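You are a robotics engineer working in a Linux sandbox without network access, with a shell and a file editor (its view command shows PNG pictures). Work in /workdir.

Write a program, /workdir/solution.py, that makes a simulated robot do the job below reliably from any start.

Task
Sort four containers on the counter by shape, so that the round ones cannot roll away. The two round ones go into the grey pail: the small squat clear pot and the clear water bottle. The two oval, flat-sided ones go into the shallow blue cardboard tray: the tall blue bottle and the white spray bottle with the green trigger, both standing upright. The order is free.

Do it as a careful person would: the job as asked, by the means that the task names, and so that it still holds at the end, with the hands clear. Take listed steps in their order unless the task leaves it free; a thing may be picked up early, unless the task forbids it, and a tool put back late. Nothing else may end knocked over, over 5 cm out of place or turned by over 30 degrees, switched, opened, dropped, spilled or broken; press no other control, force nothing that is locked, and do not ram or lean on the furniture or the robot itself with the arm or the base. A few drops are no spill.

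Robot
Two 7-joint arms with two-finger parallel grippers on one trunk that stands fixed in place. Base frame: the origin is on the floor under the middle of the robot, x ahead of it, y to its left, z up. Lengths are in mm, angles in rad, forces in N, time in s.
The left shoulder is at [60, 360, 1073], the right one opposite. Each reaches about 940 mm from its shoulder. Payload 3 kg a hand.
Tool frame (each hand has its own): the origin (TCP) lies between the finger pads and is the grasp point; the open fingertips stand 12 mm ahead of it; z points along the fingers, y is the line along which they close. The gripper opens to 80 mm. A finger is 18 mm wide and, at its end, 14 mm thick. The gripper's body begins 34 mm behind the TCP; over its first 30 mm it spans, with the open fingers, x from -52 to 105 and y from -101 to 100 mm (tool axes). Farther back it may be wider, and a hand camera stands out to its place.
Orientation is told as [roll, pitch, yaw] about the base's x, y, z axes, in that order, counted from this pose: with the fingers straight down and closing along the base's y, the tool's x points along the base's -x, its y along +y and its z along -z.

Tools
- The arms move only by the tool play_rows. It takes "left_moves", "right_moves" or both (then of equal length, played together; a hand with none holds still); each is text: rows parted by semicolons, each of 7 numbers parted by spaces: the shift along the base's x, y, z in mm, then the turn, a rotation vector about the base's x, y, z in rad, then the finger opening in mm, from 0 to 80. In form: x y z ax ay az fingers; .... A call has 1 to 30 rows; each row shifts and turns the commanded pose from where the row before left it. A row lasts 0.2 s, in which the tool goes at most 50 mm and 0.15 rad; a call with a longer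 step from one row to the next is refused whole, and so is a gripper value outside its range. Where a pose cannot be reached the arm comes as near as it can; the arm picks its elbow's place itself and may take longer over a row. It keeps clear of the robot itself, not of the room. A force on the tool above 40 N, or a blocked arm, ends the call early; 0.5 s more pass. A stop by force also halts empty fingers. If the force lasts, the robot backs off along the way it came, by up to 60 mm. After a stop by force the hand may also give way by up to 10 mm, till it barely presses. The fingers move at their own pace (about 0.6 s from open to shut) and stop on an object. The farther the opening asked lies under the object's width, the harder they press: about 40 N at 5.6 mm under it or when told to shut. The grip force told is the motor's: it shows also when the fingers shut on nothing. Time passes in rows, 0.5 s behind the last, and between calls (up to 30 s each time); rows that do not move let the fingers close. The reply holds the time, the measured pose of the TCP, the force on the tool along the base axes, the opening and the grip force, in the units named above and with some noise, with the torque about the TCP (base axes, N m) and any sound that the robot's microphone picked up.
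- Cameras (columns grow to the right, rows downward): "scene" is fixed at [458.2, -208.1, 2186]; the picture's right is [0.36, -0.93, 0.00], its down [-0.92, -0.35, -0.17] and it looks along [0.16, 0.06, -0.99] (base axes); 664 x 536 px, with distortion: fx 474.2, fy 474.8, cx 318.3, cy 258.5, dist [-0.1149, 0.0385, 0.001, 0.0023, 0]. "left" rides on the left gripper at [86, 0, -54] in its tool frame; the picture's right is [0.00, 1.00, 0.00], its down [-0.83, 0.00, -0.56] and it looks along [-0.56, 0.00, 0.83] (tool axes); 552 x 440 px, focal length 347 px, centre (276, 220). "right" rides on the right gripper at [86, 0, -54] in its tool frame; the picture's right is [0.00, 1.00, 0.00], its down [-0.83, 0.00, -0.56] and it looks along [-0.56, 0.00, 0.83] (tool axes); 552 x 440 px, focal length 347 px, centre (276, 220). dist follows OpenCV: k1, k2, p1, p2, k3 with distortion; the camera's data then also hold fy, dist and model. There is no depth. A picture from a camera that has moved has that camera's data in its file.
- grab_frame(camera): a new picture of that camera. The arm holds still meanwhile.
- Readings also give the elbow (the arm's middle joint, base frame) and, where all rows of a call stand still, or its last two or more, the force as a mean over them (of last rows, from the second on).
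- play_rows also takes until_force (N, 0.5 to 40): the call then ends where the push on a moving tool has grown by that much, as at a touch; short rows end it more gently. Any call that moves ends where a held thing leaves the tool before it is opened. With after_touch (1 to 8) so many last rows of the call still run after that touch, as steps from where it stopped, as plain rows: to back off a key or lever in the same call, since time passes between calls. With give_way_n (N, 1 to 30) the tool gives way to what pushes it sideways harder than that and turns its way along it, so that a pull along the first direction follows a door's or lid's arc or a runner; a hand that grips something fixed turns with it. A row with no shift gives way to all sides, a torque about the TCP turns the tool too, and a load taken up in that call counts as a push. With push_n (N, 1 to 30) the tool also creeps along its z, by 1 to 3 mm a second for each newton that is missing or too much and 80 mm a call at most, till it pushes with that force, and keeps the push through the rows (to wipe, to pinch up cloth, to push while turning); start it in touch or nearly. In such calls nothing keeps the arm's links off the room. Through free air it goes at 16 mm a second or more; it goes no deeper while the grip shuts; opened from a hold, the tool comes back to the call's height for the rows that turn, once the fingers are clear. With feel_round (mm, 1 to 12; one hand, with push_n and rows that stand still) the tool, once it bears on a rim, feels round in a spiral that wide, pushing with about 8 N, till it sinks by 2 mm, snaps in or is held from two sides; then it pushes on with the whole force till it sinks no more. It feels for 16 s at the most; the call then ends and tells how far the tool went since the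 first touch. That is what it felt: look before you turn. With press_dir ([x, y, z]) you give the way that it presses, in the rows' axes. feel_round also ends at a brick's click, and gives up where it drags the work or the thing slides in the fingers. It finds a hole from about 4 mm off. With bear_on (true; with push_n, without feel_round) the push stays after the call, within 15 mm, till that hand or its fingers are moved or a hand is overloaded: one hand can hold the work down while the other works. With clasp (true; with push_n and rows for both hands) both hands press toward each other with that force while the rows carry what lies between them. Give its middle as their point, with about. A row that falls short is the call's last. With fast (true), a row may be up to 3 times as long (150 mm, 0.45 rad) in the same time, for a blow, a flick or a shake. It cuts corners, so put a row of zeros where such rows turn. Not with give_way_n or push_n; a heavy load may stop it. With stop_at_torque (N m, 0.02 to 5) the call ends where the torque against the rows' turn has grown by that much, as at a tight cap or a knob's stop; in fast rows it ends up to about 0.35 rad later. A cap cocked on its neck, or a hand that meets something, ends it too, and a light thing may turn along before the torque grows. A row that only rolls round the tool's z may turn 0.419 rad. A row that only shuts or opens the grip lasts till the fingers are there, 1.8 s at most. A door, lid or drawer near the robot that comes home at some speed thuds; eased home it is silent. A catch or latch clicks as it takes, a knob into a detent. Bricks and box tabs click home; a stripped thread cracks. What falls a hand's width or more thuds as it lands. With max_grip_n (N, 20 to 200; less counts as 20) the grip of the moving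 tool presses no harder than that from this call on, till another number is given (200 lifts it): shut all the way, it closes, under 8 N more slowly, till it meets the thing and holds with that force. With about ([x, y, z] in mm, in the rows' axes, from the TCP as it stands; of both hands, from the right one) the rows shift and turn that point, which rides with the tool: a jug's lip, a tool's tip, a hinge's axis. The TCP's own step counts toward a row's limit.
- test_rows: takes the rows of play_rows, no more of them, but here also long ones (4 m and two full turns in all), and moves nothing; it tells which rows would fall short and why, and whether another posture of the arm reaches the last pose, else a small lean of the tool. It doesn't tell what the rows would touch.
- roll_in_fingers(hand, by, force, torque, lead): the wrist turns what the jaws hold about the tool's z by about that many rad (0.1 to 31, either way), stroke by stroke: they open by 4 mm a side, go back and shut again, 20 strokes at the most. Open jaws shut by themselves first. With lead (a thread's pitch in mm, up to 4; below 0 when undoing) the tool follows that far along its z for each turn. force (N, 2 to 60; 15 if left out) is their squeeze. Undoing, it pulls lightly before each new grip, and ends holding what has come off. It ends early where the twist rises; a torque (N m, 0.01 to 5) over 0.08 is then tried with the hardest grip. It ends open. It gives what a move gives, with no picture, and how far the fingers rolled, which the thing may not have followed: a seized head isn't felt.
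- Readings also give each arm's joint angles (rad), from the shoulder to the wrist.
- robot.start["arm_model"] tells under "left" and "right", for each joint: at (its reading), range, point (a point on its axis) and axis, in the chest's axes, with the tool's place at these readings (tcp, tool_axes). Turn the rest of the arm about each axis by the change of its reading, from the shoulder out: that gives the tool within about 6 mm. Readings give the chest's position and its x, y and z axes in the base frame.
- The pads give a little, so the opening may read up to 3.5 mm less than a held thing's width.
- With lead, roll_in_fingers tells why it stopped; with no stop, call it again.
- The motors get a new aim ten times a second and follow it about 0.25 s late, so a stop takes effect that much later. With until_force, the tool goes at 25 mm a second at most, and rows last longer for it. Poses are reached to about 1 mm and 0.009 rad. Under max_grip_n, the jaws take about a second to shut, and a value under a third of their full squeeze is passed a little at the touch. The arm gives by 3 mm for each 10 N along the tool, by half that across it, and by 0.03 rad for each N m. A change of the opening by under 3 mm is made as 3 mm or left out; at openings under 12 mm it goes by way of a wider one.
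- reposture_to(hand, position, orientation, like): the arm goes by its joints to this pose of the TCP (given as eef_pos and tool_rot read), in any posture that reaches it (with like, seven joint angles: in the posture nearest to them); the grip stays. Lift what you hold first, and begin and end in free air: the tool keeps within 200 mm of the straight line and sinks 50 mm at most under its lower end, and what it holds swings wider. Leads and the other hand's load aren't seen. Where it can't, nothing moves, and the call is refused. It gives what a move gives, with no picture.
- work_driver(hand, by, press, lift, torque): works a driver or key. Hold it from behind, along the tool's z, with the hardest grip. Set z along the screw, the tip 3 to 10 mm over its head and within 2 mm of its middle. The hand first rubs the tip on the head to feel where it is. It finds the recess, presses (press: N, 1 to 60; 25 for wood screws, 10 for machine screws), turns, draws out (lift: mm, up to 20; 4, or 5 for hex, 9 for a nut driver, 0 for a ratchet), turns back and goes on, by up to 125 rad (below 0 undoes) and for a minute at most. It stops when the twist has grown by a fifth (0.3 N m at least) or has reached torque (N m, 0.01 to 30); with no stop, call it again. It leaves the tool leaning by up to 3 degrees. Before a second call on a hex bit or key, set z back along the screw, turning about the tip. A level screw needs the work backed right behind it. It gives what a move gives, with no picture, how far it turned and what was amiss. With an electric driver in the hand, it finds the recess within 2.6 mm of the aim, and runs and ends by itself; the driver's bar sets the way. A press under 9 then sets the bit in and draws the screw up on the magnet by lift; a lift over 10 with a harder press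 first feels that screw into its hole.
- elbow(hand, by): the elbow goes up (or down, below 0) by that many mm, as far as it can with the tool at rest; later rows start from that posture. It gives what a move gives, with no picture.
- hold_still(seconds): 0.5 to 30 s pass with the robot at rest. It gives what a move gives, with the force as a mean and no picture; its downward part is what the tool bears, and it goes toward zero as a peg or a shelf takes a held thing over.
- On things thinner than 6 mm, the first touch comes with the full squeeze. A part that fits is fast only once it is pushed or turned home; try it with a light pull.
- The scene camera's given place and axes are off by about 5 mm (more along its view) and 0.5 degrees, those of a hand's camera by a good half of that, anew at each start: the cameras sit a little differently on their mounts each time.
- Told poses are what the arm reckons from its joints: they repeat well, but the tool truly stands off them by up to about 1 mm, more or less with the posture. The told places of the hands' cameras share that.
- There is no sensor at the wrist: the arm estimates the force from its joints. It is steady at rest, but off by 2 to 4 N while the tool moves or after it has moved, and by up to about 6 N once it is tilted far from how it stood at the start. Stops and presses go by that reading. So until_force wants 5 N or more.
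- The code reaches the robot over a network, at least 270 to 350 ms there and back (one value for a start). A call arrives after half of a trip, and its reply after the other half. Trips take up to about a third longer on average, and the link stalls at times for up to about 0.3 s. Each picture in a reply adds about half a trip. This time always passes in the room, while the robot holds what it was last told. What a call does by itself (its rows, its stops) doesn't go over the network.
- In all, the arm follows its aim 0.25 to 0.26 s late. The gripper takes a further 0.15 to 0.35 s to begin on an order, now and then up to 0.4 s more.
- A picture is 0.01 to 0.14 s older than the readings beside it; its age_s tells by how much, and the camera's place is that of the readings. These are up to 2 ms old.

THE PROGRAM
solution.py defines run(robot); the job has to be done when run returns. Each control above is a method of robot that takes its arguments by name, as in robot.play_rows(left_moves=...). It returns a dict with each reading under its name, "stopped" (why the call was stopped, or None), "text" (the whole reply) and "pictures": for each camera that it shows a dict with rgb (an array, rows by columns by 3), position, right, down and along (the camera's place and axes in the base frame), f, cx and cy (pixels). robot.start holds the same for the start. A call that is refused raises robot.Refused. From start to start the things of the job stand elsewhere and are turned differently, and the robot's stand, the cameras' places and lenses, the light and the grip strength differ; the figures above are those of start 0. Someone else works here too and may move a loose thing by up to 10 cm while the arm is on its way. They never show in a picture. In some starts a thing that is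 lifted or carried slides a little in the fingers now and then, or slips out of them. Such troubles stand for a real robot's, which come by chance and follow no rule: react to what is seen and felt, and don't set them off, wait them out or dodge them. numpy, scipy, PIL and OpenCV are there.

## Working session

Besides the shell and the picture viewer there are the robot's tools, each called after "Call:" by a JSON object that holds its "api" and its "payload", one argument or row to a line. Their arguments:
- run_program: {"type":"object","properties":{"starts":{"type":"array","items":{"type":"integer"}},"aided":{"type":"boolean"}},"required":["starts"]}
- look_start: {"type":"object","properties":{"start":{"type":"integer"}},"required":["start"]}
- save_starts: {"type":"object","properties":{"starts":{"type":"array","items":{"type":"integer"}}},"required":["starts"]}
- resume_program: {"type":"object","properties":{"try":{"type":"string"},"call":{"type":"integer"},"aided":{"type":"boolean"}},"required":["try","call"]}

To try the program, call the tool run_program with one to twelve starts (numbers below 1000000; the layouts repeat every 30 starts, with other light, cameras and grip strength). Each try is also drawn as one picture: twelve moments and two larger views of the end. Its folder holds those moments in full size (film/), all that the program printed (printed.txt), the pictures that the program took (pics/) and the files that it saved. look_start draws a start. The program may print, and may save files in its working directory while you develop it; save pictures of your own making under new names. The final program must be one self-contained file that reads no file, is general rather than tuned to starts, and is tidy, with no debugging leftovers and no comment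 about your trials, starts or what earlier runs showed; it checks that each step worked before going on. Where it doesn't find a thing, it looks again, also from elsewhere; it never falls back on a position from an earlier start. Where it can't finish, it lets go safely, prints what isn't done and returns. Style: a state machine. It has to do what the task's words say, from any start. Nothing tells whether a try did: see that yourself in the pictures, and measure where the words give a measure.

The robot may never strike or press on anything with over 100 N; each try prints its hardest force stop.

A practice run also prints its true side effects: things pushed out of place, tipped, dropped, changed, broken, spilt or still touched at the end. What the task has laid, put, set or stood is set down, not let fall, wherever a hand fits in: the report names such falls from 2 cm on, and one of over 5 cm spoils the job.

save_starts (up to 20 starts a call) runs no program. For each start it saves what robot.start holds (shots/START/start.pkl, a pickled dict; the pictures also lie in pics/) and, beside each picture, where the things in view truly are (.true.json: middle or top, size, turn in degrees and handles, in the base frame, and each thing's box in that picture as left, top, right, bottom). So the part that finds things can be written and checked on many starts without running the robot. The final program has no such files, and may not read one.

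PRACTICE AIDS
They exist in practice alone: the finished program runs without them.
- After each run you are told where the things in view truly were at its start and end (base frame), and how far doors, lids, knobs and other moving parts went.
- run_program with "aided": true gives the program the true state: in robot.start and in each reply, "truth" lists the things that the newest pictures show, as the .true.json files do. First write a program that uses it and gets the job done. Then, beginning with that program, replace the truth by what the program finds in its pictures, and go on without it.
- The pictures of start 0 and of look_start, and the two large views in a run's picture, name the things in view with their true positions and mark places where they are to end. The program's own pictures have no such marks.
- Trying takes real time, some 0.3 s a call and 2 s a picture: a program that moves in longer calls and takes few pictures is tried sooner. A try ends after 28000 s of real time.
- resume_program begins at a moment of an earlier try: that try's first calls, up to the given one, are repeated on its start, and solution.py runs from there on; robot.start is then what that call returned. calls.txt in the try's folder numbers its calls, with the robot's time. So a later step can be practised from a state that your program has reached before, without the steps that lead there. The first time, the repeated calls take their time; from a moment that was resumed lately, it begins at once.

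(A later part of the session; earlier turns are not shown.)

```bash
cd /workdir && ls && cat build.sh && wc -l src/*.py dev/*.py && cat src/00_head.py src/10_shapes.py
```

```text
build.sh
dev
pics
runs
shots
solution.py
src
src_v1
start0
view
#!/bin/sh
# build.sh final|log|truth
cd /workdir
case $1 in
 truth) cat src/00_head.py src/10_shapes.py src/30_arm.py src/40_plan.py dev/truthscene.py src/50_hand.py src/60_job.py dev/log.py > solution.py;;
 log) cat src/*.py dev/log.py > solution.py;;
 final) cat src/*.py > solution.py;;
esac
python3 -c "import runpy,os;os.chdir('/tmp');runpy.run_path('/workdir/solution.py')"
    64 src/00_head.py
   109 src/10_shapes.py
   110 src/30_arm.py
   296 src/40_plan.py
    64 src/50_hand.py
   363 src/60_job.py
   613 dev/_pt.py
    86 dev/aided1.py
    36 dev/base.py
    48 dev/body1.py
    25 dev/ex1.py
    34 dev/ex2.py
    45 dev/ex3.py
    24 dev/ex4.py
     5 dev/ex5.py
    18 dev/kin.py
    54 dev/log.py
    18 dev/looks.py
    53 dev/mock.py
    17 dev/mont.py
     7 dev/mp.py
    21 dev/plan_test.py
    31 dev/rect.py
     7 dev/t2.py
    28 dev/truth.py
    14 dev/truthscene.py
    20 dev/world.py
  2210 total
"""Sort four containers by shape: the round ones into the pail, the oval ones into the tray.

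Things are found by fitting their shapes to the pictures, moves are planned against those shapes,
and a state machine runs the job and checks every step. Lengths are in mm, angles in rad.
A tool pose is (x, y, z, yaw, pitch), so the fingers always close along a level line.
"""
import itertools
from collections import Counter
from dataclasses import dataclass, field, replace
from enum import Enum, auto

import cv2
import numpy as np
from scipy import ndimage
from scipy.optimize import minimize
from scipy.spatial import cKDTree
from scipy.spatial.transform import Rotation

COUNTER = 915.0
PAIL_HEIGHT, PAIL_FLOOR, PAIL_FLOOR_RADIUS = 165.0, 4.0, 65.0
TRAY_SIZE, TRAY_FLOOR = np.array([406.0, 221.0, 68.0]), 37.0
OPEN = 80.0
UP = np.array([0.0, 0.0, 1.0])
FINGERS_DOWN = np.diag([-1.0, 1.0, -1.0])


def turn(axis, angle):
    """Rotation matrices about the base's x, y or z axis, one for each angle."""
    angle = np.asarray(angle, float)
    i, j = {'x': (1, 2), 'y': (2, 0), 'z': (0, 1)}[axis]
    matrix = np.broadcast_to(np.eye(3), angle.shape + (3, 3)).copy()
    matrix[..., i, i] = matrix[..., j, j] = np.cos(angle)
    matrix[..., j, i] = np.sin(angle)
    matrix[..., i, j] = -np.sin(angle)
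    return matrix


def tool_axes(pose):
    return turn('z', pose[..., 3]) @ turn('y', -pose[..., 4]) @ FINGERS_DOWN


def carried(points, pose):
    """Points of the tool frame in the base frame, for each pose."""
    return points @ np.swapaxes(tool_axes(pose), -1, -2) + pose[..., None, :3]


def shifted(pose, by):
    moved = np.array(pose, float)
    moved[..., :3] += by
    return moved


def unit(vector):
    return vector / np.linalg.norm(vector, axis=-1, keepdims=True)


def wrapped(angle, period=2 * np.pi):
    return (angle + period / 2) % period - period / 2


def combinations(*values):
    return np.array(list(itertools.product(*values)), float)


# ---------------------------------------------------------------- shapes

def ring(z, half_x, half_y=None, count=20):
    angle = np.arange(count) * 2 * np.pi / count
    return np.c_[half_x * np.cos(angle), (half_y or half_x) * np.sin(angle), np.full(count, z)]


def column(colour, *profile):
    """Convex slices of a body whose profile is given as (z, radius) or (z, half x, half y)."""
    return [(colour, np.stack([ring(*low), ring(*high)]))
            for low, high in zip(profile, profile[1:])]


def plate(colour, thickness, *outline):
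    """A flat convex part, given by its outline in x and z."""
    return [(colour, np.array([[(x, side * thickness / 2, z) for x, z in outline]
                               for side in (-1, 1)], float))]


def walls(colour, length, width, height):
    corners = np.array([(1, 1), (-1, 1), (-1, -1), (1, -1)]) * (length / 2, width / 2)
    return [(colour, np.array([np.c_[corners, np.full(4, z)] for z in (0, height)]))]


def mantle(loops, spacing=4.0):
    """Points all over the mantle between two closed loops."""
    points = []
    for index in range(loops.shape[1]):
        corners = loops[:, [index - 1, index]]
        across = np.linalg.norm(corners[:, 1] - corners[:, 0], axis=1).max()
        along = np.linalg.norm(corners[1] - corners[0], axis=1).max()
        edges = np.linspace(corners[:, 0], corners[:, 1], int(across / spacing) + 1, endpoint=False)
        points.append(np.linspace(edges[:, 0], edges[:, 1], int(along / spacing) + 2).reshape(-1, 3))
    return np.vstack(points)


def thinned(points, spacing):
    return points[np.unique(np.round(points / spacing), axis=0, return_index=True)[1]]


class Shape:
    """A rigid thing made of convex parts. Its origin is the middle of its foot."""

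    def __init__(self, parts, hollow=False):
        self.parts = parts
        points = [mantle(loops) for _, loops in parts]
        if not hollow:
            top = parts[-1][1][1]
            points.append(mantle(np.stack([top, np.broadcast_to(top.mean(axis=0), top.shape)])))
        self.surface = thinned(np.vstack(points), 4.0)
        self.coarse = thinned(self.surface, 24.0)
        self.height = self.surface[:, 2].max()


POT, WATER, BLUE, SPRAY = 'clear pot', 'water bottle', 'blue bottle', 'spray bottle'
PAIL, TRAY = 'pail', 'tray'
SHAPES = {
    POT: Shape(column('pale', (0, 27), (17, 30), (20, 33))),
    WATER: Shape(column('clear', (0, 32), (135, 32), (185, 15), (198, 14))
                 + column('blue', (198, 16), (216, 16))),
    BLUE: Shape(column('blue', (0, 55, 32), (55, 56, 33), (95, 50, 29), (145, 56, 33), (174, 55, 32),
                       (200, 38, 26), (225, 22, 22), (231, 22, 22))
                + column('blue', (231, 25), (266, 25))),
    SPRAY: Shape(column('white', (0, 52, 29), (95, 52, 29), (140, 32, 21), (178, 14, 14), (205, 14, 14))
                 + column('green', (205, 16), (224, 16)) + column('green', (224, 11), (236, 11))
                 + plate('green', 12, (32, 242), (41, 243), (46, 222), (44, 197), (39, 197))
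                 + plate('green', 15, (45, 250), (58, 250), (58, 265), (45, 265))
                 + plate('white', 25, (-38, 224), (-33, 223), (-16, 235), (-29, 258))
                 + plate('white', 25, (-16, 235), (12, 236), (45, 246), (45, 269), (-22, 266), (-29, 258))),
    PAIL: Shape(column('dark', (0, 68), (160, 81), (PAIL_HEIGHT, 84)), hollow=True),
    TRAY: Shape(walls('brown', *TRAY_SIZE), hollow=True),
}
CONTAINER = {BLUE: TRAY, SPRAY: TRAY, POT: PAIL, WATER: PAIL}


@dataclass(frozen=True)
class Thing:
    """Where a shape is: its foot, its turn about the vertical, and how it rests."""
    name: str
    foot: np.ndarray
    yaw: float = 0.0
    rest: np.ndarray = field(default_factory=lambda: np.eye(3))

    @property
    def shape(self):
        return SHAPES[self.name]

    @property
    def axes(self):
        return turn('z', self.yaw) @ self.rest

    @property
    def upright(self):
        return self.rest[2, 2] > 0.95

    def to_base(self, points):
        return np.asarray(points, float) @ self.axes.T + self.foot

    def to_own(self, points):
        return (points - self.foot) @ self.axes


def is_inside(thing, container):
    middle = container.to_own(thing.to_base((0, 0, thing.shape.height / 3)))
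    if container.name == PAIL:
        return bool(np.hypot(*middle[:2]) < PAIL_FLOOR_RADIUS + 15 and middle[2] < PAIL_HEIGHT)
    return bool((np.abs(middle[:2]) < TRAY_SIZE[:2] / 2 - 25).all())
```

```bash
cd /workdir && cat src/30_arm.py src/40_plan.py
```

```text
# ---------------------------------------------------------------- arms

def hand_spheres(opening):
    """Spheres (x, y, z, radius) in the tool frame that cover the hand and its camera."""
    spheres = [(x, y, -45, 11) for x in (-11, 11) for y in np.linspace(-90, 90, 13)]
    spheres += [(0, y, -62, 25) for y in np.linspace(-78, 78, 5)]
    spheres += [(0, y, -85, 31) for y in np.linspace(-72, 72, 5)]
    spheres += [(-42, 0, -66, 24), (89, 0, -68, 23), (55, 0, -88, 10),
                (0, 0, -135, 48), (0, 0, -180, 48), (0, 0, -225, 50)]
    for side in (-1, 1):
        spheres += [(0, side * (opening / 2 + out), z, radius)
                    for out, z, radius in ((8, 2, 9), (12, -14, 11), (17, -27, 12))]
        spheres.append((0, side * 65, -135, 33))
    return np.array(spheres, float)


# (back along the forearm, inward along the wrist's axis, radius)
FOREARM_SPHERES = np.array([(0, -5, 53), (0, 40, 53), (0, 80, 53), (85, 85, 42), (165, 65, 48),
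                            (240, 0, 60), (310, 0, 60), (384, 0, 65)], float)


class Arm:
    """Kinematics of one arm, for many postures at once."""

    def __init__(self, side, start):
        model = start['arm_model'][side]
        chest, frame = np.array(start['chest position']), np.array(start['chest axes'])
        self.side, self.sign = side, 1 if side == 'left' else -1
        self.zero = np.array(model['at'])
        self.low, self.high = np.array(model['range']).T
        self.points = np.array(model['point']) @ frame + chest
        self.axes = unit(np.array(model['axis']) @ frame)
        self.tcp = np.array(model['tcp']) @ frame + chest
        self.tool = (np.array(model['tool_axes']) @ frame).T
        self.cross = np.cross(np.eye(3), self.axes[:, None])
        self.shoulder = self.points[0]
        self.home = np.array([430.0, self.sign * 400.0, 1380.0, -0.7 if side == 'left' else 0.2, 0.15])

    def forward(self, joints):
        """The TCP, the tool's axes, and each joint's point and axis."""
        rotation, shift = np.broadcast_to(np.eye(3), (len(joints), 3, 3)), 0.0
        points, axes = [], []
        for point, axis, cross, angle in zip(self.points, self.axes, self.cross, (joints - self.zero).T):
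            points.append(rotation @ point + shift)
            axes.append(rotation @ axis)
            angle = angle[:, None, None]
            rotation = rotation @ (np.eye(3) + np.sin(angle) * cross + (1 - np.cos(angle)) * (cross @ cross))
            shift = points[-1] - rotation @ point
        return rotation @ self.tcp + shift, rotation @ self.tool, np.stack(points, 1), np.stack(axes, 1)

    def follow(self, joints, paths):
        """Follow paths (path, step, pose) with the least joint motion.

        Returns the joints at every step and each path's room to the limits of reach, in rad.
        """
        joints = np.broadcast_to(joints, (len(paths), 7))
        lever, course, worst = 200.0, [], 0.0
        for poses in np.swapaxes(paths, 0, 1):
            aim = tool_axes(poses)
            for _ in range(3):
                tcp, tool, points, axes = self.forward(joints)
                twist = np.cross(tool, aim, axis=1).sum(axis=2) / 2
                error = np.c_[poses[:, :3] - tcp, lever * twist]
                jacobian = np.concatenate([np.cross(axes, tcp[:, None] - points), lever * axes], axis=2)
                normal = np.swapaxes(jacobian, 1, 2) @ jacobian + 25.0 * np.eye(6)
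                step = (jacobian @ np.linalg.solve(normal, error[..., None]))[..., 0]
                joints = joints + np.clip(step, -0.4, 0.4)
            worst = np.maximum(worst, np.linalg.norm(error, axis=1))
            course.append(joints)
        course = np.stack(course, 1)
        low = np.maximum(self.low, [-9, -9, -9, 0.47, -9, -0.3, -9])
        high = np.minimum(self.high, [9, 9, 9, 2.9, 9, 2.9, 9])
        room = np.minimum(course - low, high - course).min(axis=(1, 2))
        return course, np.where(worst < 2.0, room, -1.0)

    def spheres(self, joints, opening):
        """Middles (posture, sphere, xyz) and radii of spheres that cover hand and forearm."""
        tcp, tool, points, axes = self.forward(joints)
        hand = hand_spheres(opening)
        wrist, back, across = points[:, 5], axes[:, 4], -self.sign * axes[:, 5]
        back = back * np.sign(((points[:, 3] - wrist) * back).sum(axis=1, keepdims=True))
        forearm = wrist[:, None] + FOREARM_SPHERES[:, :2] @ np.stack([back, across], 1)
        middles = np.concatenate([hand[:, :3] @ np.swapaxes(tool, 1, 2) + tcp[:, None], forearm], axis=1)
        return middles, np.r_[hand[:, 3], FOREARM_SPHERES[:, 2]]

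    def heading(self, point):
        """Direction from the shoulder to a point."""
        return np.arctan2(point[..., 1] - self.shoulder[1], point[..., 0] - self.shoulder[0])

    def drawn_in(self, poses):
        """The poses, moved level toward the shoulder as far as it takes to reach them with ease."""
        poses = np.array(poses, float)
        fingers = tool_axes(poses)[..., 2]
        for _ in range(4):
            flange = poses[..., :3] - 207 * fingers - self.shoulder
            aside = unit(flange - fingers * (flange * fingers).sum(axis=-1, keepdims=True))
            excess = np.linalg.norm(flange - 88 * aside, axis=-1, keepdims=True) - 700
            poses[..., :2] -= np.maximum(excess, 0) * unit(flange[..., :2])
        return poses

    def backing_off(self, grasps):
        """The two poses by which the hand leaves a grasp: just clear of it, and hovering."""
        back = unit(UP * 0.6 - tool_axes(grasps)[..., 2])
        return shifted(grasps, 35 * back), self.drawn_in(shifted(grasps, 95 * back))

    def yaws(self, point, step):
        """The tool yaws that the last joint allows above a point."""
        return self.heading(point) - self.sign * np.arange(-1.95, 3.5, step)


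# ---------------------------------------------------------------- planning

AMPLE_GAP, LEAST_GAP = 45.0, 5.0
AMPLE_JOINT_ROOM, LEAST_JOINT_ROOM = 0.45, 0.06
PITCHES = np.radians([0, 8, -8, 16, -16, 25, -25, 35, -35, 45, -45, 55, -55, 65, -65])
LIFT, CARRY_HEIGHT, OVER_RIM = 15.0, 40.0, 30.0
POT_OFFSET, BOTTLE_OFFSET = 29.0, 36.0
CLEARING = 'clearing'


@dataclass(frozen=True)
class Grip:
    """How a thing is gripped: at which heights, how wide it is there, how hard, and how far to let go."""
    heights: tuple
    width: float
    force: float
    release: float = OPEN


GRIPS = {POT: Grip((17, 22), 64, 20, 73), WATER: Grip((203, 209), 31.5, 40),
         BLUE: Grip((241, 250), 49, 60), SPRAY: Grip((245, 251, 258), 24, 60)}


def sampled(waypoints, step=30.0, turn_step=0.2):
    """Evenly spaced poses along straight legs; waypoints is (path, waypoint, pose)."""
    legs = []
    for begin, end in itertools.pairwise(np.swapaxes(waypoints, 0, 1)):
        change = end - begin
        steps = max(np.linalg.norm(change[:, :3], axis=1).max() / step,
                    np.linalg.norm(change[:, 3:], axis=1).max() / turn_step)
        legs.append(np.linspace(begin, end, int(steps) + 2, axis=1)[:, 1:])
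    return np.concatenate(legs, axis=1)


def chained(*poses):
    """Waypoints (path, waypoint, pose) from single poses and arrays of poses."""
    return np.stack(np.broadcast_arrays(*map(np.atleast_2d, poses)), axis=1)


class Obstacles:
    def __init__(self, things):
        surfaces = [thing.to_base(thing.shape.surface) for thing in things]
        self.tree = cKDTree(np.vstack(surfaces + [np.zeros((1, 3))]))

    def gap(self, middles, radii):
        """Each path's least gap to the things, for spheres given as (path, step, sphere, xyz)."""
        radii = np.broadcast_to(radii, middles.shape[2])
        gaps = np.full(len(middles), AMPLE_GAP)
        for radius in np.unique(radii):
            distance = self.tree.query(middles[:, :, radii == radius],
                                       distance_upper_bound=radius + AMPLE_GAP)[0]
            gaps = np.minimum(gaps, distance.min(axis=(1, 2)) - radius)
        return gaps


def gap_cost(gap, least=LEAST_GAP):
    return np.where(gap < least, np.inf, 150 * (1 - gap / AMPLE_GAP) ** 2)


@dataclass(frozen=True)
class Hold:
    """A thing as it was when the tool at this pose gripped it."""
    thing: Thing
    pose: np.ndarray

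    def in_tool(self, points):
        return (self.thing.to_base(points) - self.pose[:3]) @ tool_axes(self.pose)

    def at(self, pose):
        """The thing when the tool is at another pose."""
        axes = tool_axes(pose) @ tool_axes(self.pose).T @ self.thing.axes
        yaw = self.thing.yaw + pose[3] - self.pose[3]
        return Thing(self.thing.name, carried(self.in_tool([(0, 0, 0)]), pose)[0], yaw, turn('z', -yaw) @ axes)

    def poses_for(self, feet, yaws):
        """The tool poses with these yaws that bring the thing's foot to these places."""
        poses = np.c_[np.zeros((len(yaws), 3)), yaws, np.full(len(yaws), self.pose[4])]
        return shifted(poses, feet - carried(self.in_tool([(0, 0, 0)]), poses)[:, 0])


@dataclass(frozen=True)
class Option:
    """A checked move: its waypoints, what it costs and the posture in which it ends."""
    cost: float
    waypoints: np.ndarray
    joints: np.ndarray

    @property
    def end(self):
        return self.waypoints[-1]


@dataclass(frozen=True)
class Pick:
    cost: float
    route: Option
    approach: Option


def by_cost(options):
    return sorted(options, key=lambda option: option.cost)


class Planner:
    """Plans one arm's moves among the things that stand on the counter."""

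    def __init__(self, arm, things, clearings=None):
        self.arm, self.things, self.clearings = arm, things, clearings
        self.known_obstacles = {}

    def obstacles(self, without=None, only=None):
        names = tuple(name for name in self.things if name != without and only in (None, name))
        if names not in self.known_obstacles:
            self.known_obstacles[names] = Obstacles([self.things[name] for name in names])
        return self.known_obstacles[names]

    def assess(self, joints, waypoints, costs, target=None, opening=OPEN, step=30.0):
        """The feasible ones among paths, as options. The hand may pass close to the target."""
        course, room = self.arm.follow(joints, sampled(waypoints, step))
        keep = np.flatnonzero((room > LEAST_JOINT_ROOM) & np.isfinite(costs))
        if not len(keep):
            return []
        middles, radii = self.arm.spheres(course[keep].reshape(-1, 7), opening)
        middles = middles.reshape(len(keep), -1, len(radii), 3)
        costs = costs[keep] + 120 * (1 - np.minimum(room[keep] / AMPLE_JOINT_ROOM, 1)) ** 2
        costs += gap_cost(self.obstacles(without=target).gap(middles, radii))
        costs[(middles[..., 2] - radii).min(axis=(1, 2)) < COUNTER + 2] = np.inf
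        if target in self.things:
            gap = self.obstacles(only=target).gap(middles, radii)
            costs += np.where(gap < 2.5, np.inf, 10 * np.maximum(6 - gap, 0))
        return by_cost(Option(cost, waypoints[index], course[index, -1])
                       for index, cost in zip(keep, costs) if np.isfinite(cost))

    def assess_afar(self, joints, pose, waypoints, costs, **how):
        """As assess, for short paths that begin away from the present pose."""
        course, _ = self.arm.follow(joints, sampled(chained(pose, waypoints[:, 0]), 80.0, 0.4))
        options = self.assess(course[:, -1], np.hstack([waypoints[:, :1], waypoints]), costs, **how)
        return [replace(option, waypoints=option.waypoints[1:]) for option in options]

    def route(self, joints, begin, end, hold=None):
        """The cheapest free path between two poses, or None. A load stays low and over the counter."""
        if hold is None:
            heights = np.array([0, 1130, 1200, 1270, 1340])
            places = np.array([end[:2], (begin[:2] + end[:2]) / 2])
        else:
            heights = COUNTER + begin[2] - hold.at(begin).foot[2] + CARRY_HEIGHT + np.array([0, 55, 150, 260])
            feet = np.array([thing.foot[:2] for thing in self.things.values()] + [begin[:2], end[:2]])
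            low = np.maximum(feet.min(axis=0), np.minimum(begin[:2], end[:2]) - (300, 100))
            high = np.minimum(feet.max(axis=0), np.maximum(begin[:2], end[:2]) + (100, 100))
            places = np.vstack([end[:2], combinations(*map(np.arange, low, high + 1, (40, 50)))])
        choice = combinations(range(len(places)), heights, (0, 1))
        places, heights, via_risen = places[choice[:, 0].astype(int)], choice[:, 1], choice[:, 2]
        before, after = (np.linalg.norm(places - pose[:2], axis=1) + 1 for pose in (begin, end))
        via = begin + (end - begin) * (before / (before + after))[:, None]
        via[:, :2], via[:, 2] = places, np.maximum(heights, min(begin[2], end[2]))
        first = shifted(np.broadcast_to(begin, via.shape), np.outer(np.maximum(via[:, 2] - begin[2], 0), UP))
        second = shifted(via, np.outer(via_risen * np.maximum(end[2] - via[:, 2], 0), UP))
        waypoints = chained(begin, *map(self.arm.drawn_in, (first, via, second)), end)
        lengths = np.linalg.norm(np.diff(waypoints[..., :3], axis=1), axis=2)
        costs = 0.25 * lengths.sum(axis=1)
        if hold is not None:
            middle_heights = (waypoints[:, 1:, 2] + waypoints[:, :-1, 2]) / 2 - heights.min()
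            costs += 0.15 * (lengths * np.clip(middle_heights / 50, 0, 2)).sum(axis=1)

        best = []
        target, opening = (None, OPEN) if hold is None else (hold.thing.name, 50.0)
        order = np.argsort(costs)
        for batch in np.array_split(order, len(order) // 40 + 1):
            if best and best[0].cost < costs[batch[0]] + 15:
                break
            if hold is not None:
                load = carried(hold.in_tool(hold.thing.shape.coarse), sampled(waypoints[batch]))
                costs[batch] += gap_cost(self.obstacles(without=target).gap(load, 5.0))
                batch = batch[costs[batch] < (best[0].cost if best else np.inf)]
            if len(batch):
                best = by_cost(best + self.without(target).assess(joints, waypoints[batch], costs[batch],
                                                                  opening=opening))
        return best[0] if best else None

    def without(self, name):
        others = {key: thing for key, thing in self.things.items() if key != name}
        planner = Planner(self.arm, others, self.clearings)
        planner.known_obstacles = self.known_obstacles
        return planner

    def grasps(self, thing):
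        """Poses that take a thing by its top, and their costs."""
        yaws, along = self.arm.yaws(thing.foot, np.radians(15)), (0,)
        if thing.name == SPRAY:
            skews = combinations(np.pi * np.arange(-2, 3), np.radians([0, 12, -12, 24, -24, 35, -35]))
            options = wrapped(thing.yaw) + skews.sum(axis=1)
            yaws, along = options[np.abs(options - yaws.mean()) < np.ptp(yaws) / 2], (0, 12, 24)
        x, z, yaw, pitch = combinations(along, GRIPS[thing.name].heights, yaws, PITCHES).T
        skew = wrapped(yaw - thing.yaw, np.pi) * (thing.name == SPRAY)
        aside = yaw - self.arm.heading(thing.foot)
        costs = (2.5 * x + 2 * (z - z.min()) + 90 * np.abs(skew) + 6 * np.abs(aside)
                 + 25 * np.abs(pitch) * (1 + np.abs(np.sin(aside)))
                 + 200 * np.maximum(-np.sin(pitch) * np.cos(aside), 0))
        return np.c_[thing.to_base(np.c_[x, 0 * x, z]), yaw, pitch], costs

    def approaches(self, joints, pose, name):
        """Options from a hover pose in to a grasp of the thing."""
        grasps, costs = self.grasps(self.things[name])
        waypoints = chained(*self.arm.backing_off(grasps)[::-1], grasps)
        return self.assess_afar(joints, pose, waypoints, costs, target=name, step=15.0)

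    def tray_spots(self, name):
        """Places along the tray's middle: first the far end, then well apart from what stands there."""
        tray = self.things[TRAY]
        spots = tray.to_base(combinations(np.arange(-120, 121, 20), (0,), (TRAY_FLOOR,)))
        for other, thing in self.things.items():
            if other != name and other in CONTAINER and is_inside(thing, tray):
                apart = np.linalg.norm(spots - thing.foot, axis=1)
                return spots, np.where(apart < 130, np.inf, np.maximum(190 - apart, 0))
        farness = np.linalg.norm(spots - self.arm.shoulder, axis=1)
        return spots, 0.6 * np.abs(farness - farness.max() + 25)

    def pail_spots(self):
        """Places for the water bottle: along the wall across from the pot, or else on top of the pot."""
        pail, pot = self.things[PAIL], self.things.get(POT)
        floor = pail.foot + PAIL_FLOOR * UP
        if pot is None or not is_inside(pot, pail):
            return floor[None], np.zeros(1)
        spots = floor + ring(0, BOTTLE_OFFSET, count=36)
        outline = pot.to_base(pot.shape.surface)[:, :2]
        overlap = 32 - np.linalg.norm(spots[:, None, :2] - outline, axis=2).min(axis=1)
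        if pot.upright and overlap.min() > 5:
            return pot.to_base([(0, 0, pot.shape.height)]), np.zeros(1)
        return spots[[overlap.argmin()]], np.zeros(1)

    def placements(self, hold, goal):
        """Feet, tool yaws and costs for letting the held thing go, and the height of the goal's rim."""
        name = hold.thing.name
        if goal == CLEARING:
            spots = self.clearings
            costs, rim = 0.3 * np.linalg.norm(spots[:, :2] - self.things[CONTAINER[name]].foot[:2], axis=1), 10
        elif goal == TRAY:
            (spots, costs), rim = self.tray_spots(name), TRAY_SIZE[2]
        elif name == WATER:
            (spots, costs), rim = self.pail_spots(), PAIL_HEIGHT
        else:
            # The hand does not fit into the pail: the pot goes as deep as the hand allows, to one side.
            yaws = self.arm.yaws(self.things[PAIL].foot, np.radians(15))
            yaw, offset, depth = combinations(yaws, (POT_OFFSET, -POT_OFFSET, 0), np.arange(51, -12, -3)).T
            feet = np.c_[offset * np.cos(yaw), offset * np.sin(yaw), PAIL_HEIGHT - depth]
            return self.things[PAIL].foot + feet, yaw, 2 * (51 - depth) + 40 * (offset == 0), PAIL_HEIGHT
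        index, yaw = combinations(range(len(spots)), self.arm.yaws(spots.mean(axis=0), np.radians(15))).T
        return spots[index.astype(int)], yaw, costs[index.astype(int)], rim

    def descents(self, joints, pose, hold, goal):
        """Options from above the goal down to where the held thing is let go."""
        name = hold.thing.name
        if goal == CLEARING and not len(self.clearings):
            return []
        feet, yaws, costs, rim = self.placements(hold, goal)
        places = hold.poses_for(feet, yaws)
        above = shifted(places, np.outer(COUNTER + rim + OVER_RIM - feet[:, 2], UP))
        return self.without(name).assess_afar(
            joints, pose, chained(above, places), costs + 15 * np.abs(yaws - pose[3]), step=15.0,
            target=PAIL if name == POT else None, opening=GRIPS[name].release)

    def delivery(self, joints, pose, hold, goal):
        """The route and the descent that bring a held thing to its goal, or None."""
        for descent in self.descents(joints, pose, hold, goal)[:4]:
            route = self.route(joints, pose, descent.waypoints[0], hold)
            if route:
                return route, descent
        return None

    def pick(self, joints, pose, name, goal):
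        """The cheapest way to fetch a thing such that it can be brought to its goal, or None."""
        candidates, pitches = [], set()
        for approach in self.approaches(joints, pose, name):
            grasp = approach.end
            if grasp[4] in pitches or (candidates and approach.cost > min(c[0] for c in candidates) + 20):
                continue
            pitches.add(grasp[4])
            hold = hold_after(self.things[name], grasp)
            descents = self.descents(approach.joints, grasp, hold, goal)
            if descents:
                candidates.append((approach.cost + descents[0].cost, approach, hold))
        for cost, approach, hold in sorted(candidates, key=lambda candidate: candidate[0]):
            route = self.route(joints, pose, approach.waypoints[0])
            if route and self.delivery(approach.joints, shifted(approach.end, LIFT * UP), hold, goal):
                return Pick(cost, route, approach)
        return None


def hold_after(thing, grasp):
    """The hold once the jaws have shut, which turns the spray bottle's flat head into line."""
    if thing.name == SPRAY:
        skew = wrapped(grasp[3] - thing.yaw, np.pi)
        thing = replace(thing, yaw=thing.yaw + skew, foot=grasp[:3] + turn('z', skew) @ (thing.foot - grasp[:3]))
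    return Hold(thing, grasp)
```

```bash
cd /workdir && cat src/50_hand.py src/60_job.py
```

```text
# ---------------------------------------------------------------- hands

FREE_STEP, LOADED_STEP, CLOSE_STEP, TOUCH_STEP = 40.0, 20.0, 10.0, 3.0
TOUCH_FORCE, BUMP_FORCE = 5.0, 8.0


class Hand:
    """One arm of the robot with its gripper."""

    def __init__(self, robot, side):
        self.robot, self.side, self.arm = robot, side, Arm(side, robot.start)
        self.readings, self.last_yaw, self.asked_opening = robot.start, 0.0, OPEN

    def reading(self, name):
        return np.array(self.readings[f'{self.side}_{name}'])

    @property
    def joints(self):
        return self.reading('joint angles')

    @property
    def opening(self):
        return float(self.reading('opening'))

    @property
    def axes(self):
        return Rotation.from_euler('xyz', self.reading('tool_rot')).as_matrix() @ FINGERS_DOWN

    @property
    def pose(self):
        across, fingers = self.axes.T[1:]
        yaw = self.last_yaw + wrapped(np.arctan2(-across[0], across[1]) - self.last_yaw)
        ahead, _, up = turn('z', -yaw) @ fingers
        return np.array([*self.reading('eef_pos'), yaw, np.arctan2(ahead, -up)])

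    def play(self, rows, **options):
        text = ';'.join(' '.join(f'{value:.4f}' for value in (*row, self.asked_opening)) for row in rows)
        self.readings = self.robot.play_rows(**{f'{self.side}_moves': text}, **options)

    def move(self, waypoints, step=FREE_STEP, **options):
        """Go through the waypoints in straight legs. Tells whether the hand got to the last one."""
        poses = sampled(chained(self.pose, *waypoints), step, min(step / 300, 0.11))[0]
        for part in np.array_split(poses, (len(poses) + 29) // 30):
            places = np.vstack([self.reading('eef_pos'), part[:, :3]])
            axes = np.concatenate([self.axes[None], tool_axes(part)])
            turns = Rotation.from_matrix(axes[1:] @ np.swapaxes(axes[:-1], 1, 2)).as_rotvec()
            self.play(np.c_[np.diff(places, axis=0), turns], **options)
            stopped = self.readings['stopped']
            self.last_yaw = part[len(part) // 2 if stopped else -1, 3]
            if stopped:
                return False
        return self.is_at(poses[-1], 12.0)

    def is_at(self, pose, tolerance):
        return bool(np.linalg.norm((self.pose - pose) * (1, 1, 1, 100, 100)) < tolerance)

    def grip(self, opening, **options):
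        self.asked_opening = opening
        self.play([np.zeros(6)], **options)

    def holds(self, name):
        return self.asked_opening == 0 and -7 < self.opening - GRIPS[name].width < 5


# ---------------------------------------------------------------- the job

TRIES, RETRIES = 5, 4
# Places to look from, for the left hand: the first ones are used at once, the others when a thing is missing.
FIRST_VIEWPOINTS = np.array([(560, 110, 1390, 0.0, -0.05)])
OTHER_VIEWPOINTS = np.array([(680, 330, 1370, -1.3, 0.0), (700, 60, 1350, 0.0, -0.3),
                             (430, 150, 1380, -0.2, -0.3), (450, 400, 1380, 0.4, 0.0)])


class State(Enum):
    SURVEY = auto()
    CHOOSE = auto()
    APPROACH = auto()
    CLOSE_IN = auto()
    GRIP = auto()
    CARRY = auto()
    SET_DOWN = auto()
    PUT_BACK = auto()
    RELEASE = auto()
    VERIFY = auto()
    WITHDRAW = auto()
    FINISH = auto()


@dataclass
class Task:
    """One try at bringing a thing to its goal."""
    name: str
    goal: str
    hand: Hand
    pick: Pick
    hold: Hold = None
    origin: np.ndarray = None
    descent: Option = None
    retries: int = 0

    def may_retry(self):
        self.retries += 1
        return self.retries <= RETRIES


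class Job:
    def __init__(self, robot):
        self.robot = robot
        self.hands = [Hand(robot, 'left'), Hand(robot, 'right')]
        self.scene = Scene()
        self.tries = Counter()
        self.clearings = []
        self.task = None

    def run(self):
        state = State.SURVEY
        try:
            while state is not State.FINISH:
                state = getattr(self, state.name.lower())()
        except self.robot.Refused as refusal:
            print(f'Stopping, a move was refused: {refusal}')
            self.let_go_safely()
        self.report()

    # ------------------------------------------------------------ states

    def survey(self):
        """Find everything anew, looking from further places as long as something is missing."""
        if not all([self.go_home(hand) for hand in self.hands]):
            return State.FINISH
        views = [self.look(hand) for hand in self.hands]
        if not self.scene.things:
            views += self.look_from(FIRST_VIEWPOINTS)
        missing = self.scene.take_stock(views)
        for viewpoint in OTHER_VIEWPOINTS:
            if not missing:
                break
            views += self.look_from([viewpoint])
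            missing = self.scene.take_stock(views)
        if POT in missing and PAIL not in missing:
            self.look_into_pail(self.hands[0])
            self.go_home(self.hands[0])
        return State.CHOOSE

    def choose(self):
        """Take the easiest thing next. The pot goes in before the water bottle, which would bar its way."""
        waiting = [name for name in self.waiting() if self.tries[name] < TRIES]
        ready = [name for name in waiting if name != WATER or POT not in waiting]
        self.task = (self.cheapest([name for name in ready if CONTAINER[name] == TRAY])
                     or self.cheapest([name for name in ready if CONTAINER[name] == PAIL])
                     or self.cheapest([name for name in waiting if not self.tries[name, CLEARING]], CLEARING)
                     or self.cheapest([name for name in waiting if name not in ready]))
        if self.task is None:
            return State.FINISH
        self.tries[self.task.name if self.task.goal != CLEARING else (self.task.name, CLEARING)] += 1
        return State.APPROACH

    def approach(self):
        """Hover over the thing and look at it closely; plan anew if it is not where it was."""
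        task, hand = self.task, self.task.hand
        if not hand.move(task.pick.route.waypoints[1:]):
            return State.WITHDRAW
        return State.CLOSE_IN if self.follow_target(10.0) else self.plan_again()

    def close_in(self):
        """Bring the open fingers round the thing in two steps, with a look after each."""
        task, hand = self.task, self.task.hand
        for step, tolerance in ((1, 6.0), (2, 5.0)):
            arrived = hand.move([task.pick.approach.waypoints[step]], CLOSE_STEP, until_force=BUMP_FORCE)
            if not arrived or not self.follow_target(tolerance):
                hand.move(task.pick.approach.waypoints[step - 1::-1], CLOSE_STEP)
                self.scene.track(self.look(hand), task.name)
                return self.plan_again()
        if not hand.is_at(task.pick.approach.end, 2.5):
            hand.move([task.pick.approach.end], CLOSE_STEP, until_force=BUMP_FORCE)
        return State.GRIP

    def grip(self):
        """Shut the fingers, lift the thing a little and see that it hangs well."""
        task, hand = self.task, self.task.hand
        hand.grip(0, max_grip_n=GRIPS[task.name].force)
        if not hand.holds(task.name):
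            return State.WITHDRAW
        task.origin, task.hold = hand.pose, hold_after(self.scene.things[task.name], hand.pose)
        hand.move([shifted(task.origin, CARRY_HEIGHT * UP)], CLOSE_STEP)
        if not hand.holds(task.name):
            return State.WITHDRAW
        return State.PUT_BACK if self.check_hold() > 12 and self.tries[task.name] < TRIES - 1 else State.CARRY

    def carry(self):
        """Take the thing over its goal leg by leg, watching the hold and, in the end, the container."""
        task, hand = self.task, self.task.hand
        delivery = self.planner(hand).delivery(hand.joints, hand.pose, task.hold, task.goal)
        if delivery is None:
            return State.PUT_BACK
        route, task.descent = delivery
        for waypoint in route.waypoints[1:]:
            if hand.is_at(waypoint, 2.5):
                continue
            arrived = hand.move([waypoint], LOADED_STEP)
            if not hand.holds(task.name):
                return State.WITHDRAW
            if not arrived:
                return State.CARRY if task.may_retry() else State.PUT_BACK
            if self.check_hold() > 5:
                return State.CARRY
        if task.goal != CLEARING and self.watch_container() > 8:
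            return State.CARRY if task.may_retry() else State.PUT_BACK
        return State.SET_DOWN

    def set_down(self):
        """Lower the thing by touch; it is let go only if it comes to rest at the height of its place."""
        task, hand = self.task, self.task.hand
        above, place = task.descent.waypoints
        if task.name == POT and task.goal == PAIL:
            hand.move([place], CLOSE_STEP, until_force=BUMP_FORCE)
            height, allowed = hand.pose[2] - place[2], 12.0
        else:
            height, allowed = self.touch_down(place), 32.0 if task.goal == PAIL else 15.0
            if task.goal == PAIL and height > allowed:
                height = self.topple_pot(place)
                allowed = PAIL_HEIGHT / 2 if task.retries else allowed
        if not hand.holds(task.name):
            return State.WITHDRAW
        if -15 < height < allowed:
            return State.RELEASE
        hand.move([above], CLOSE_STEP)
        if not task.may_retry():
            return State.PUT_BACK
        self.check_hold()
        self.watch_container()
        return State.CARRY

    def put_back(self):
        """Set the thing down where it was taken from."""
        task, hand = self.task, self.task.hand
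        place = shifted(task.origin, (task.hold.thing.foot[2] - task.hold.at(task.origin).foot[2]) * UP)
        over = shifted(place, CARRY_HEIGHT * UP)
        if np.linalg.norm(hand.pose[:2] - over[:2]) > 10:
            route = self.planner(hand).route(hand.joints, hand.pose, over, task.hold)
            hand.move(route.waypoints[1:] if route else self.overhead(hand, over), LOADED_STEP)
        self.touch_down(place)
        task.goal = None
        return State.RELEASE

    def release(self):
        task, hand = self.task, self.task.hand
        thing = task.hold.at(hand.pose)
        self.scene.things[task.name] = self.scene.resting(Thing(task.name, thing.foot, thing.yaw))
        if task.goal is not None and not is_inside(task.hold.thing, self.scene.things[CONTAINER[task.name]]):
            self.clearings.append(np.r_[task.origin[:2], COUNTER])
        hand.grip(GRIPS[task.name].release)
        hand.move(hand.arm.backing_off(hand.pose), CLOSE_STEP * 2)
        return State.VERIFY

    def verify(self):
        """See where the thing has come to rest."""
        task, hand = self.task, self.task.hand
        hand.grip(OPEN)
        if task.name == POT and task.goal == PAIL:
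            self.look_into_pail(hand)
        else:
            self.scene.track(self.look(hand), task.name)
        return State.SURVEY

    def withdraw(self):
        """After a miss or a slip: open the empty hand and take it clear."""
        hand = self.task.hand
        hand.grip(OPEN)
        hand.move(hand.arm.backing_off(hand.pose), CLOSE_STEP * 2)
        return State.SURVEY

    # ------------------------------------------------------------ deciding

    def waiting(self):
        return [name for name, container in CONTAINER.items()
                if {name, container} <= set(self.scene.things) and not self.scene.is_sorted(name)]

    def planner(self, hand):
        feet = [thing.foot for name, thing in self.scene.things.items() if name != getattr(self.task, 'name', None)]
        free = [spot for spot in self.clearings if np.linalg.norm(feet - spot, axis=1).min() > 130]
        return Planner(hand.arm, dict(self.scene.things), np.reshape(free, (-1, 3)))

    def cheapest(self, names, goal=None):
        """The cheapest task among these things; the far hand is considered where the near one has it hard."""
        tasks = []
        for name in names:
            for hand in self.hands if CONTAINER[name] == PAIL else self.hands[::-1]:
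                pick = self.planner(hand).pick(hand.joints, hand.pose, name, goal or CONTAINER[name])
                if pick:
                    tasks.append(Task(name, goal or CONTAINER[name], hand, pick))
                    if pick.cost < 100:
                        break
        return min(tasks, key=lambda task: task.pick.cost, default=None)

    def plan_again(self):
        task, hand = self.task, self.task.hand
        if task.name not in self.waiting() or not task.may_retry():
            return State.SURVEY
        task.pick = self.planner(hand).pick(hand.joints, hand.pose, task.name, task.goal)
        return State.APPROACH if task.pick else State.SURVEY

    # ------------------------------------------------------------ looking

    def look(self, hand):
        picture = self.robot.grab_frame(camera=hand.side)['pictures'][hand.side]
        other = self.other(hand)
        return View(picture, hand.opening, other.arm.spheres(other.joints[None], other.opening))

    def look_from(self, viewpoints):
        views = []
        for hand in self.hands:
            for viewpoint in viewpoints:
                if hand.move([hand.arm.drawn_in(viewpoint * (1, hand.arm.sign, 1, hand.arm.sign, 1))]):
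                    views.append(self.look(hand))
            hand.move([hand.arm.home])
        return views

    def look_into_pail(self, hand):
        pail = self.scene.things[PAIL]
        for swing in (0, 0.6, -0.6, 1.2):
            yaw = hand.arm.heading(pail.foot) - hand.arm.sign * swing
            pose = np.r_[pail.foot + turn('z', yaw) @ (35, 0, PAIL_HEIGHT + 135), yaw, -0.15]
            if self.travel(hand, hand.arm.drawn_in(pose)) and self.scene.find_pot_in_pail(self.look(hand)):
                return

    def follow_target(self, tolerance):
        """Look at the target and let the approach follow a small change. Tells whether it still holds."""
        task, hand = self.task, self.task.hand
        before = self.scene.things[task.name]
        if not self.scene.track(self.look(hand), task.name):
            return False
        now = self.scene.things[task.name]
        shift = now.to_base((0, 0, now.shape.height)) - before.to_base((0, 0, now.shape.height))
        turned = abs(wrapped(now.yaw - before.yaw)) * (task.name == SPRAY)
        if np.linalg.norm(shift) > tolerance or turned > 0.2:
            return False
        waypoints = shifted(task.pick.approach.waypoints, shift)
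        task.pick = replace(task.pick, approach=replace(task.pick.approach, waypoints=waypoints))
        return True

    def check_hold(self):
        """See how far the held thing has slid down in the fingers since the last check."""
        task, hand = self.task, self.task.hand
        expected = task.hold.at(hand.pose)
        slide = self.scene.measure_slide(self.look(hand), expected)
        task.hold = Hold(replace(task.hold.thing, foot=task.hold.thing.foot - slide * UP), task.hold.pose)
        return slide

    def watch_container(self):
        """Look at the container with both hands' cameras. Tells how far it is from where it was."""
        task, other = self.task, self.other(self.task.hand)
        before = self.scene.things[task.goal]
        post = other.arm.home.copy()
        post[1] = other.arm.sign * np.clip(other.arm.sign * before.foot[1] + 480, 150, 400)
        dx, dy = before.foot[:2] - post[:2]
        other.move([np.r_[post[:3], np.arctan2(dy, dx), 0.3]])
        views = [self.look(hand) for hand in self.hands]
        other.move([other.arm.home])
        self.scene.things[task.name] = task.hold.at(task.hand.pose)
        self.scene.watch(views, task.goal)
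        return np.linalg.norm(self.scene.things[task.goal].foot - before.foot)

    # ------------------------------------------------------------ moving

    def other(self, hand):
        return self.hands[1 - self.hands.index(hand)]

    def overhead(self, hand, pose):
        """Waypoints to a pose that pass above everything."""
        top = max(hand.pose[2], pose[2], 1340.0)
        return [hand.arm.drawn_in(shifted(end, (top - end[2]) * UP)) for end in (hand.pose, pose)] + [pose]

    def travel(self, hand, pose):
        route = self.planner(hand).route(hand.joints, hand.pose, pose)
        return route is not None and hand.move(route.waypoints[1:])

    def go_home(self, hand):
        if hand.is_at(hand.arm.home, 12.0):
            return True
        if self.scene.things and self.travel(hand, hand.arm.home):
            return True
        return hand.move(self.overhead(hand, hand.arm.home))

    def touch_down(self, place):
        """Lower the held thing till it bears on something. Tells how far above the place that is."""
        hand = self.task.hand
        for _ in range(3):
            start = hand.pose[2]
            if start < place[2] + 30 or hand.move([shifted(place, 25 * UP)], CLOSE_STEP, until_force=TOUCH_FORCE):
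                hand.move([shifted(place, -20 * UP)], TOUCH_STEP, until_force=TOUCH_FORCE)
            if hand.pose[2] < place[2] + 6 or hand.pose[2] > start - 3 or not hand.holds(self.task.name):
                break
        return hand.pose[2] - place[2]

    def topple_pot(self, place):
        """The bottle has come down on a pot that stands on edge: draw it over that edge and lower it again."""
        hand = self.task.hand
        inward = self.scene.things[PAIL].foot - self.task.hold.at(place).foot
        inward = unit(inward * (1, 1, 0) + (0.01, 0, 0))
        for angle in (0, 0.8, -0.8):
            start = hand.pose
            hand.move([shifted(start, 25 * turn('z', angle) @ inward), shifted(start, 5 * UP)], TOUCH_STEP * 2)
            height = self.touch_down(place)
            if height < 32 or not hand.holds(self.task.name):
                break
        return height

    def let_go_safely(self):
        for hand in self.hands:
            if hand.asked_opening == 0:
                hand.move([shifted(hand.pose, -300 * UP)], CLOSE_STEP, until_force=TOUCH_FORCE)
                hand.grip(OPEN)
            hand.move([hand.arm.drawn_in(shifted(hand.pose, 100 * UP))], CLOSE_STEP * 2)

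    def report(self):
        undone = [name for name in CONTAINER if not self.scene.is_sorted(name)]
        for name in undone:
            unseen = [thing for thing in (name, CONTAINER[name]) if thing not in self.scene.things]
            reason = f'the {unseen[0]} was not found' if unseen else 'it could not be brought there'
            print(f'Not done: the {name} is not in its place in the {CONTAINER[name]}; {reason}.')
        if not undone:
            print('Done: the pot and the water bottle are in the pail, the two oval bottles stand in the tray.')


def run(robot):
    Job(robot).run()
```

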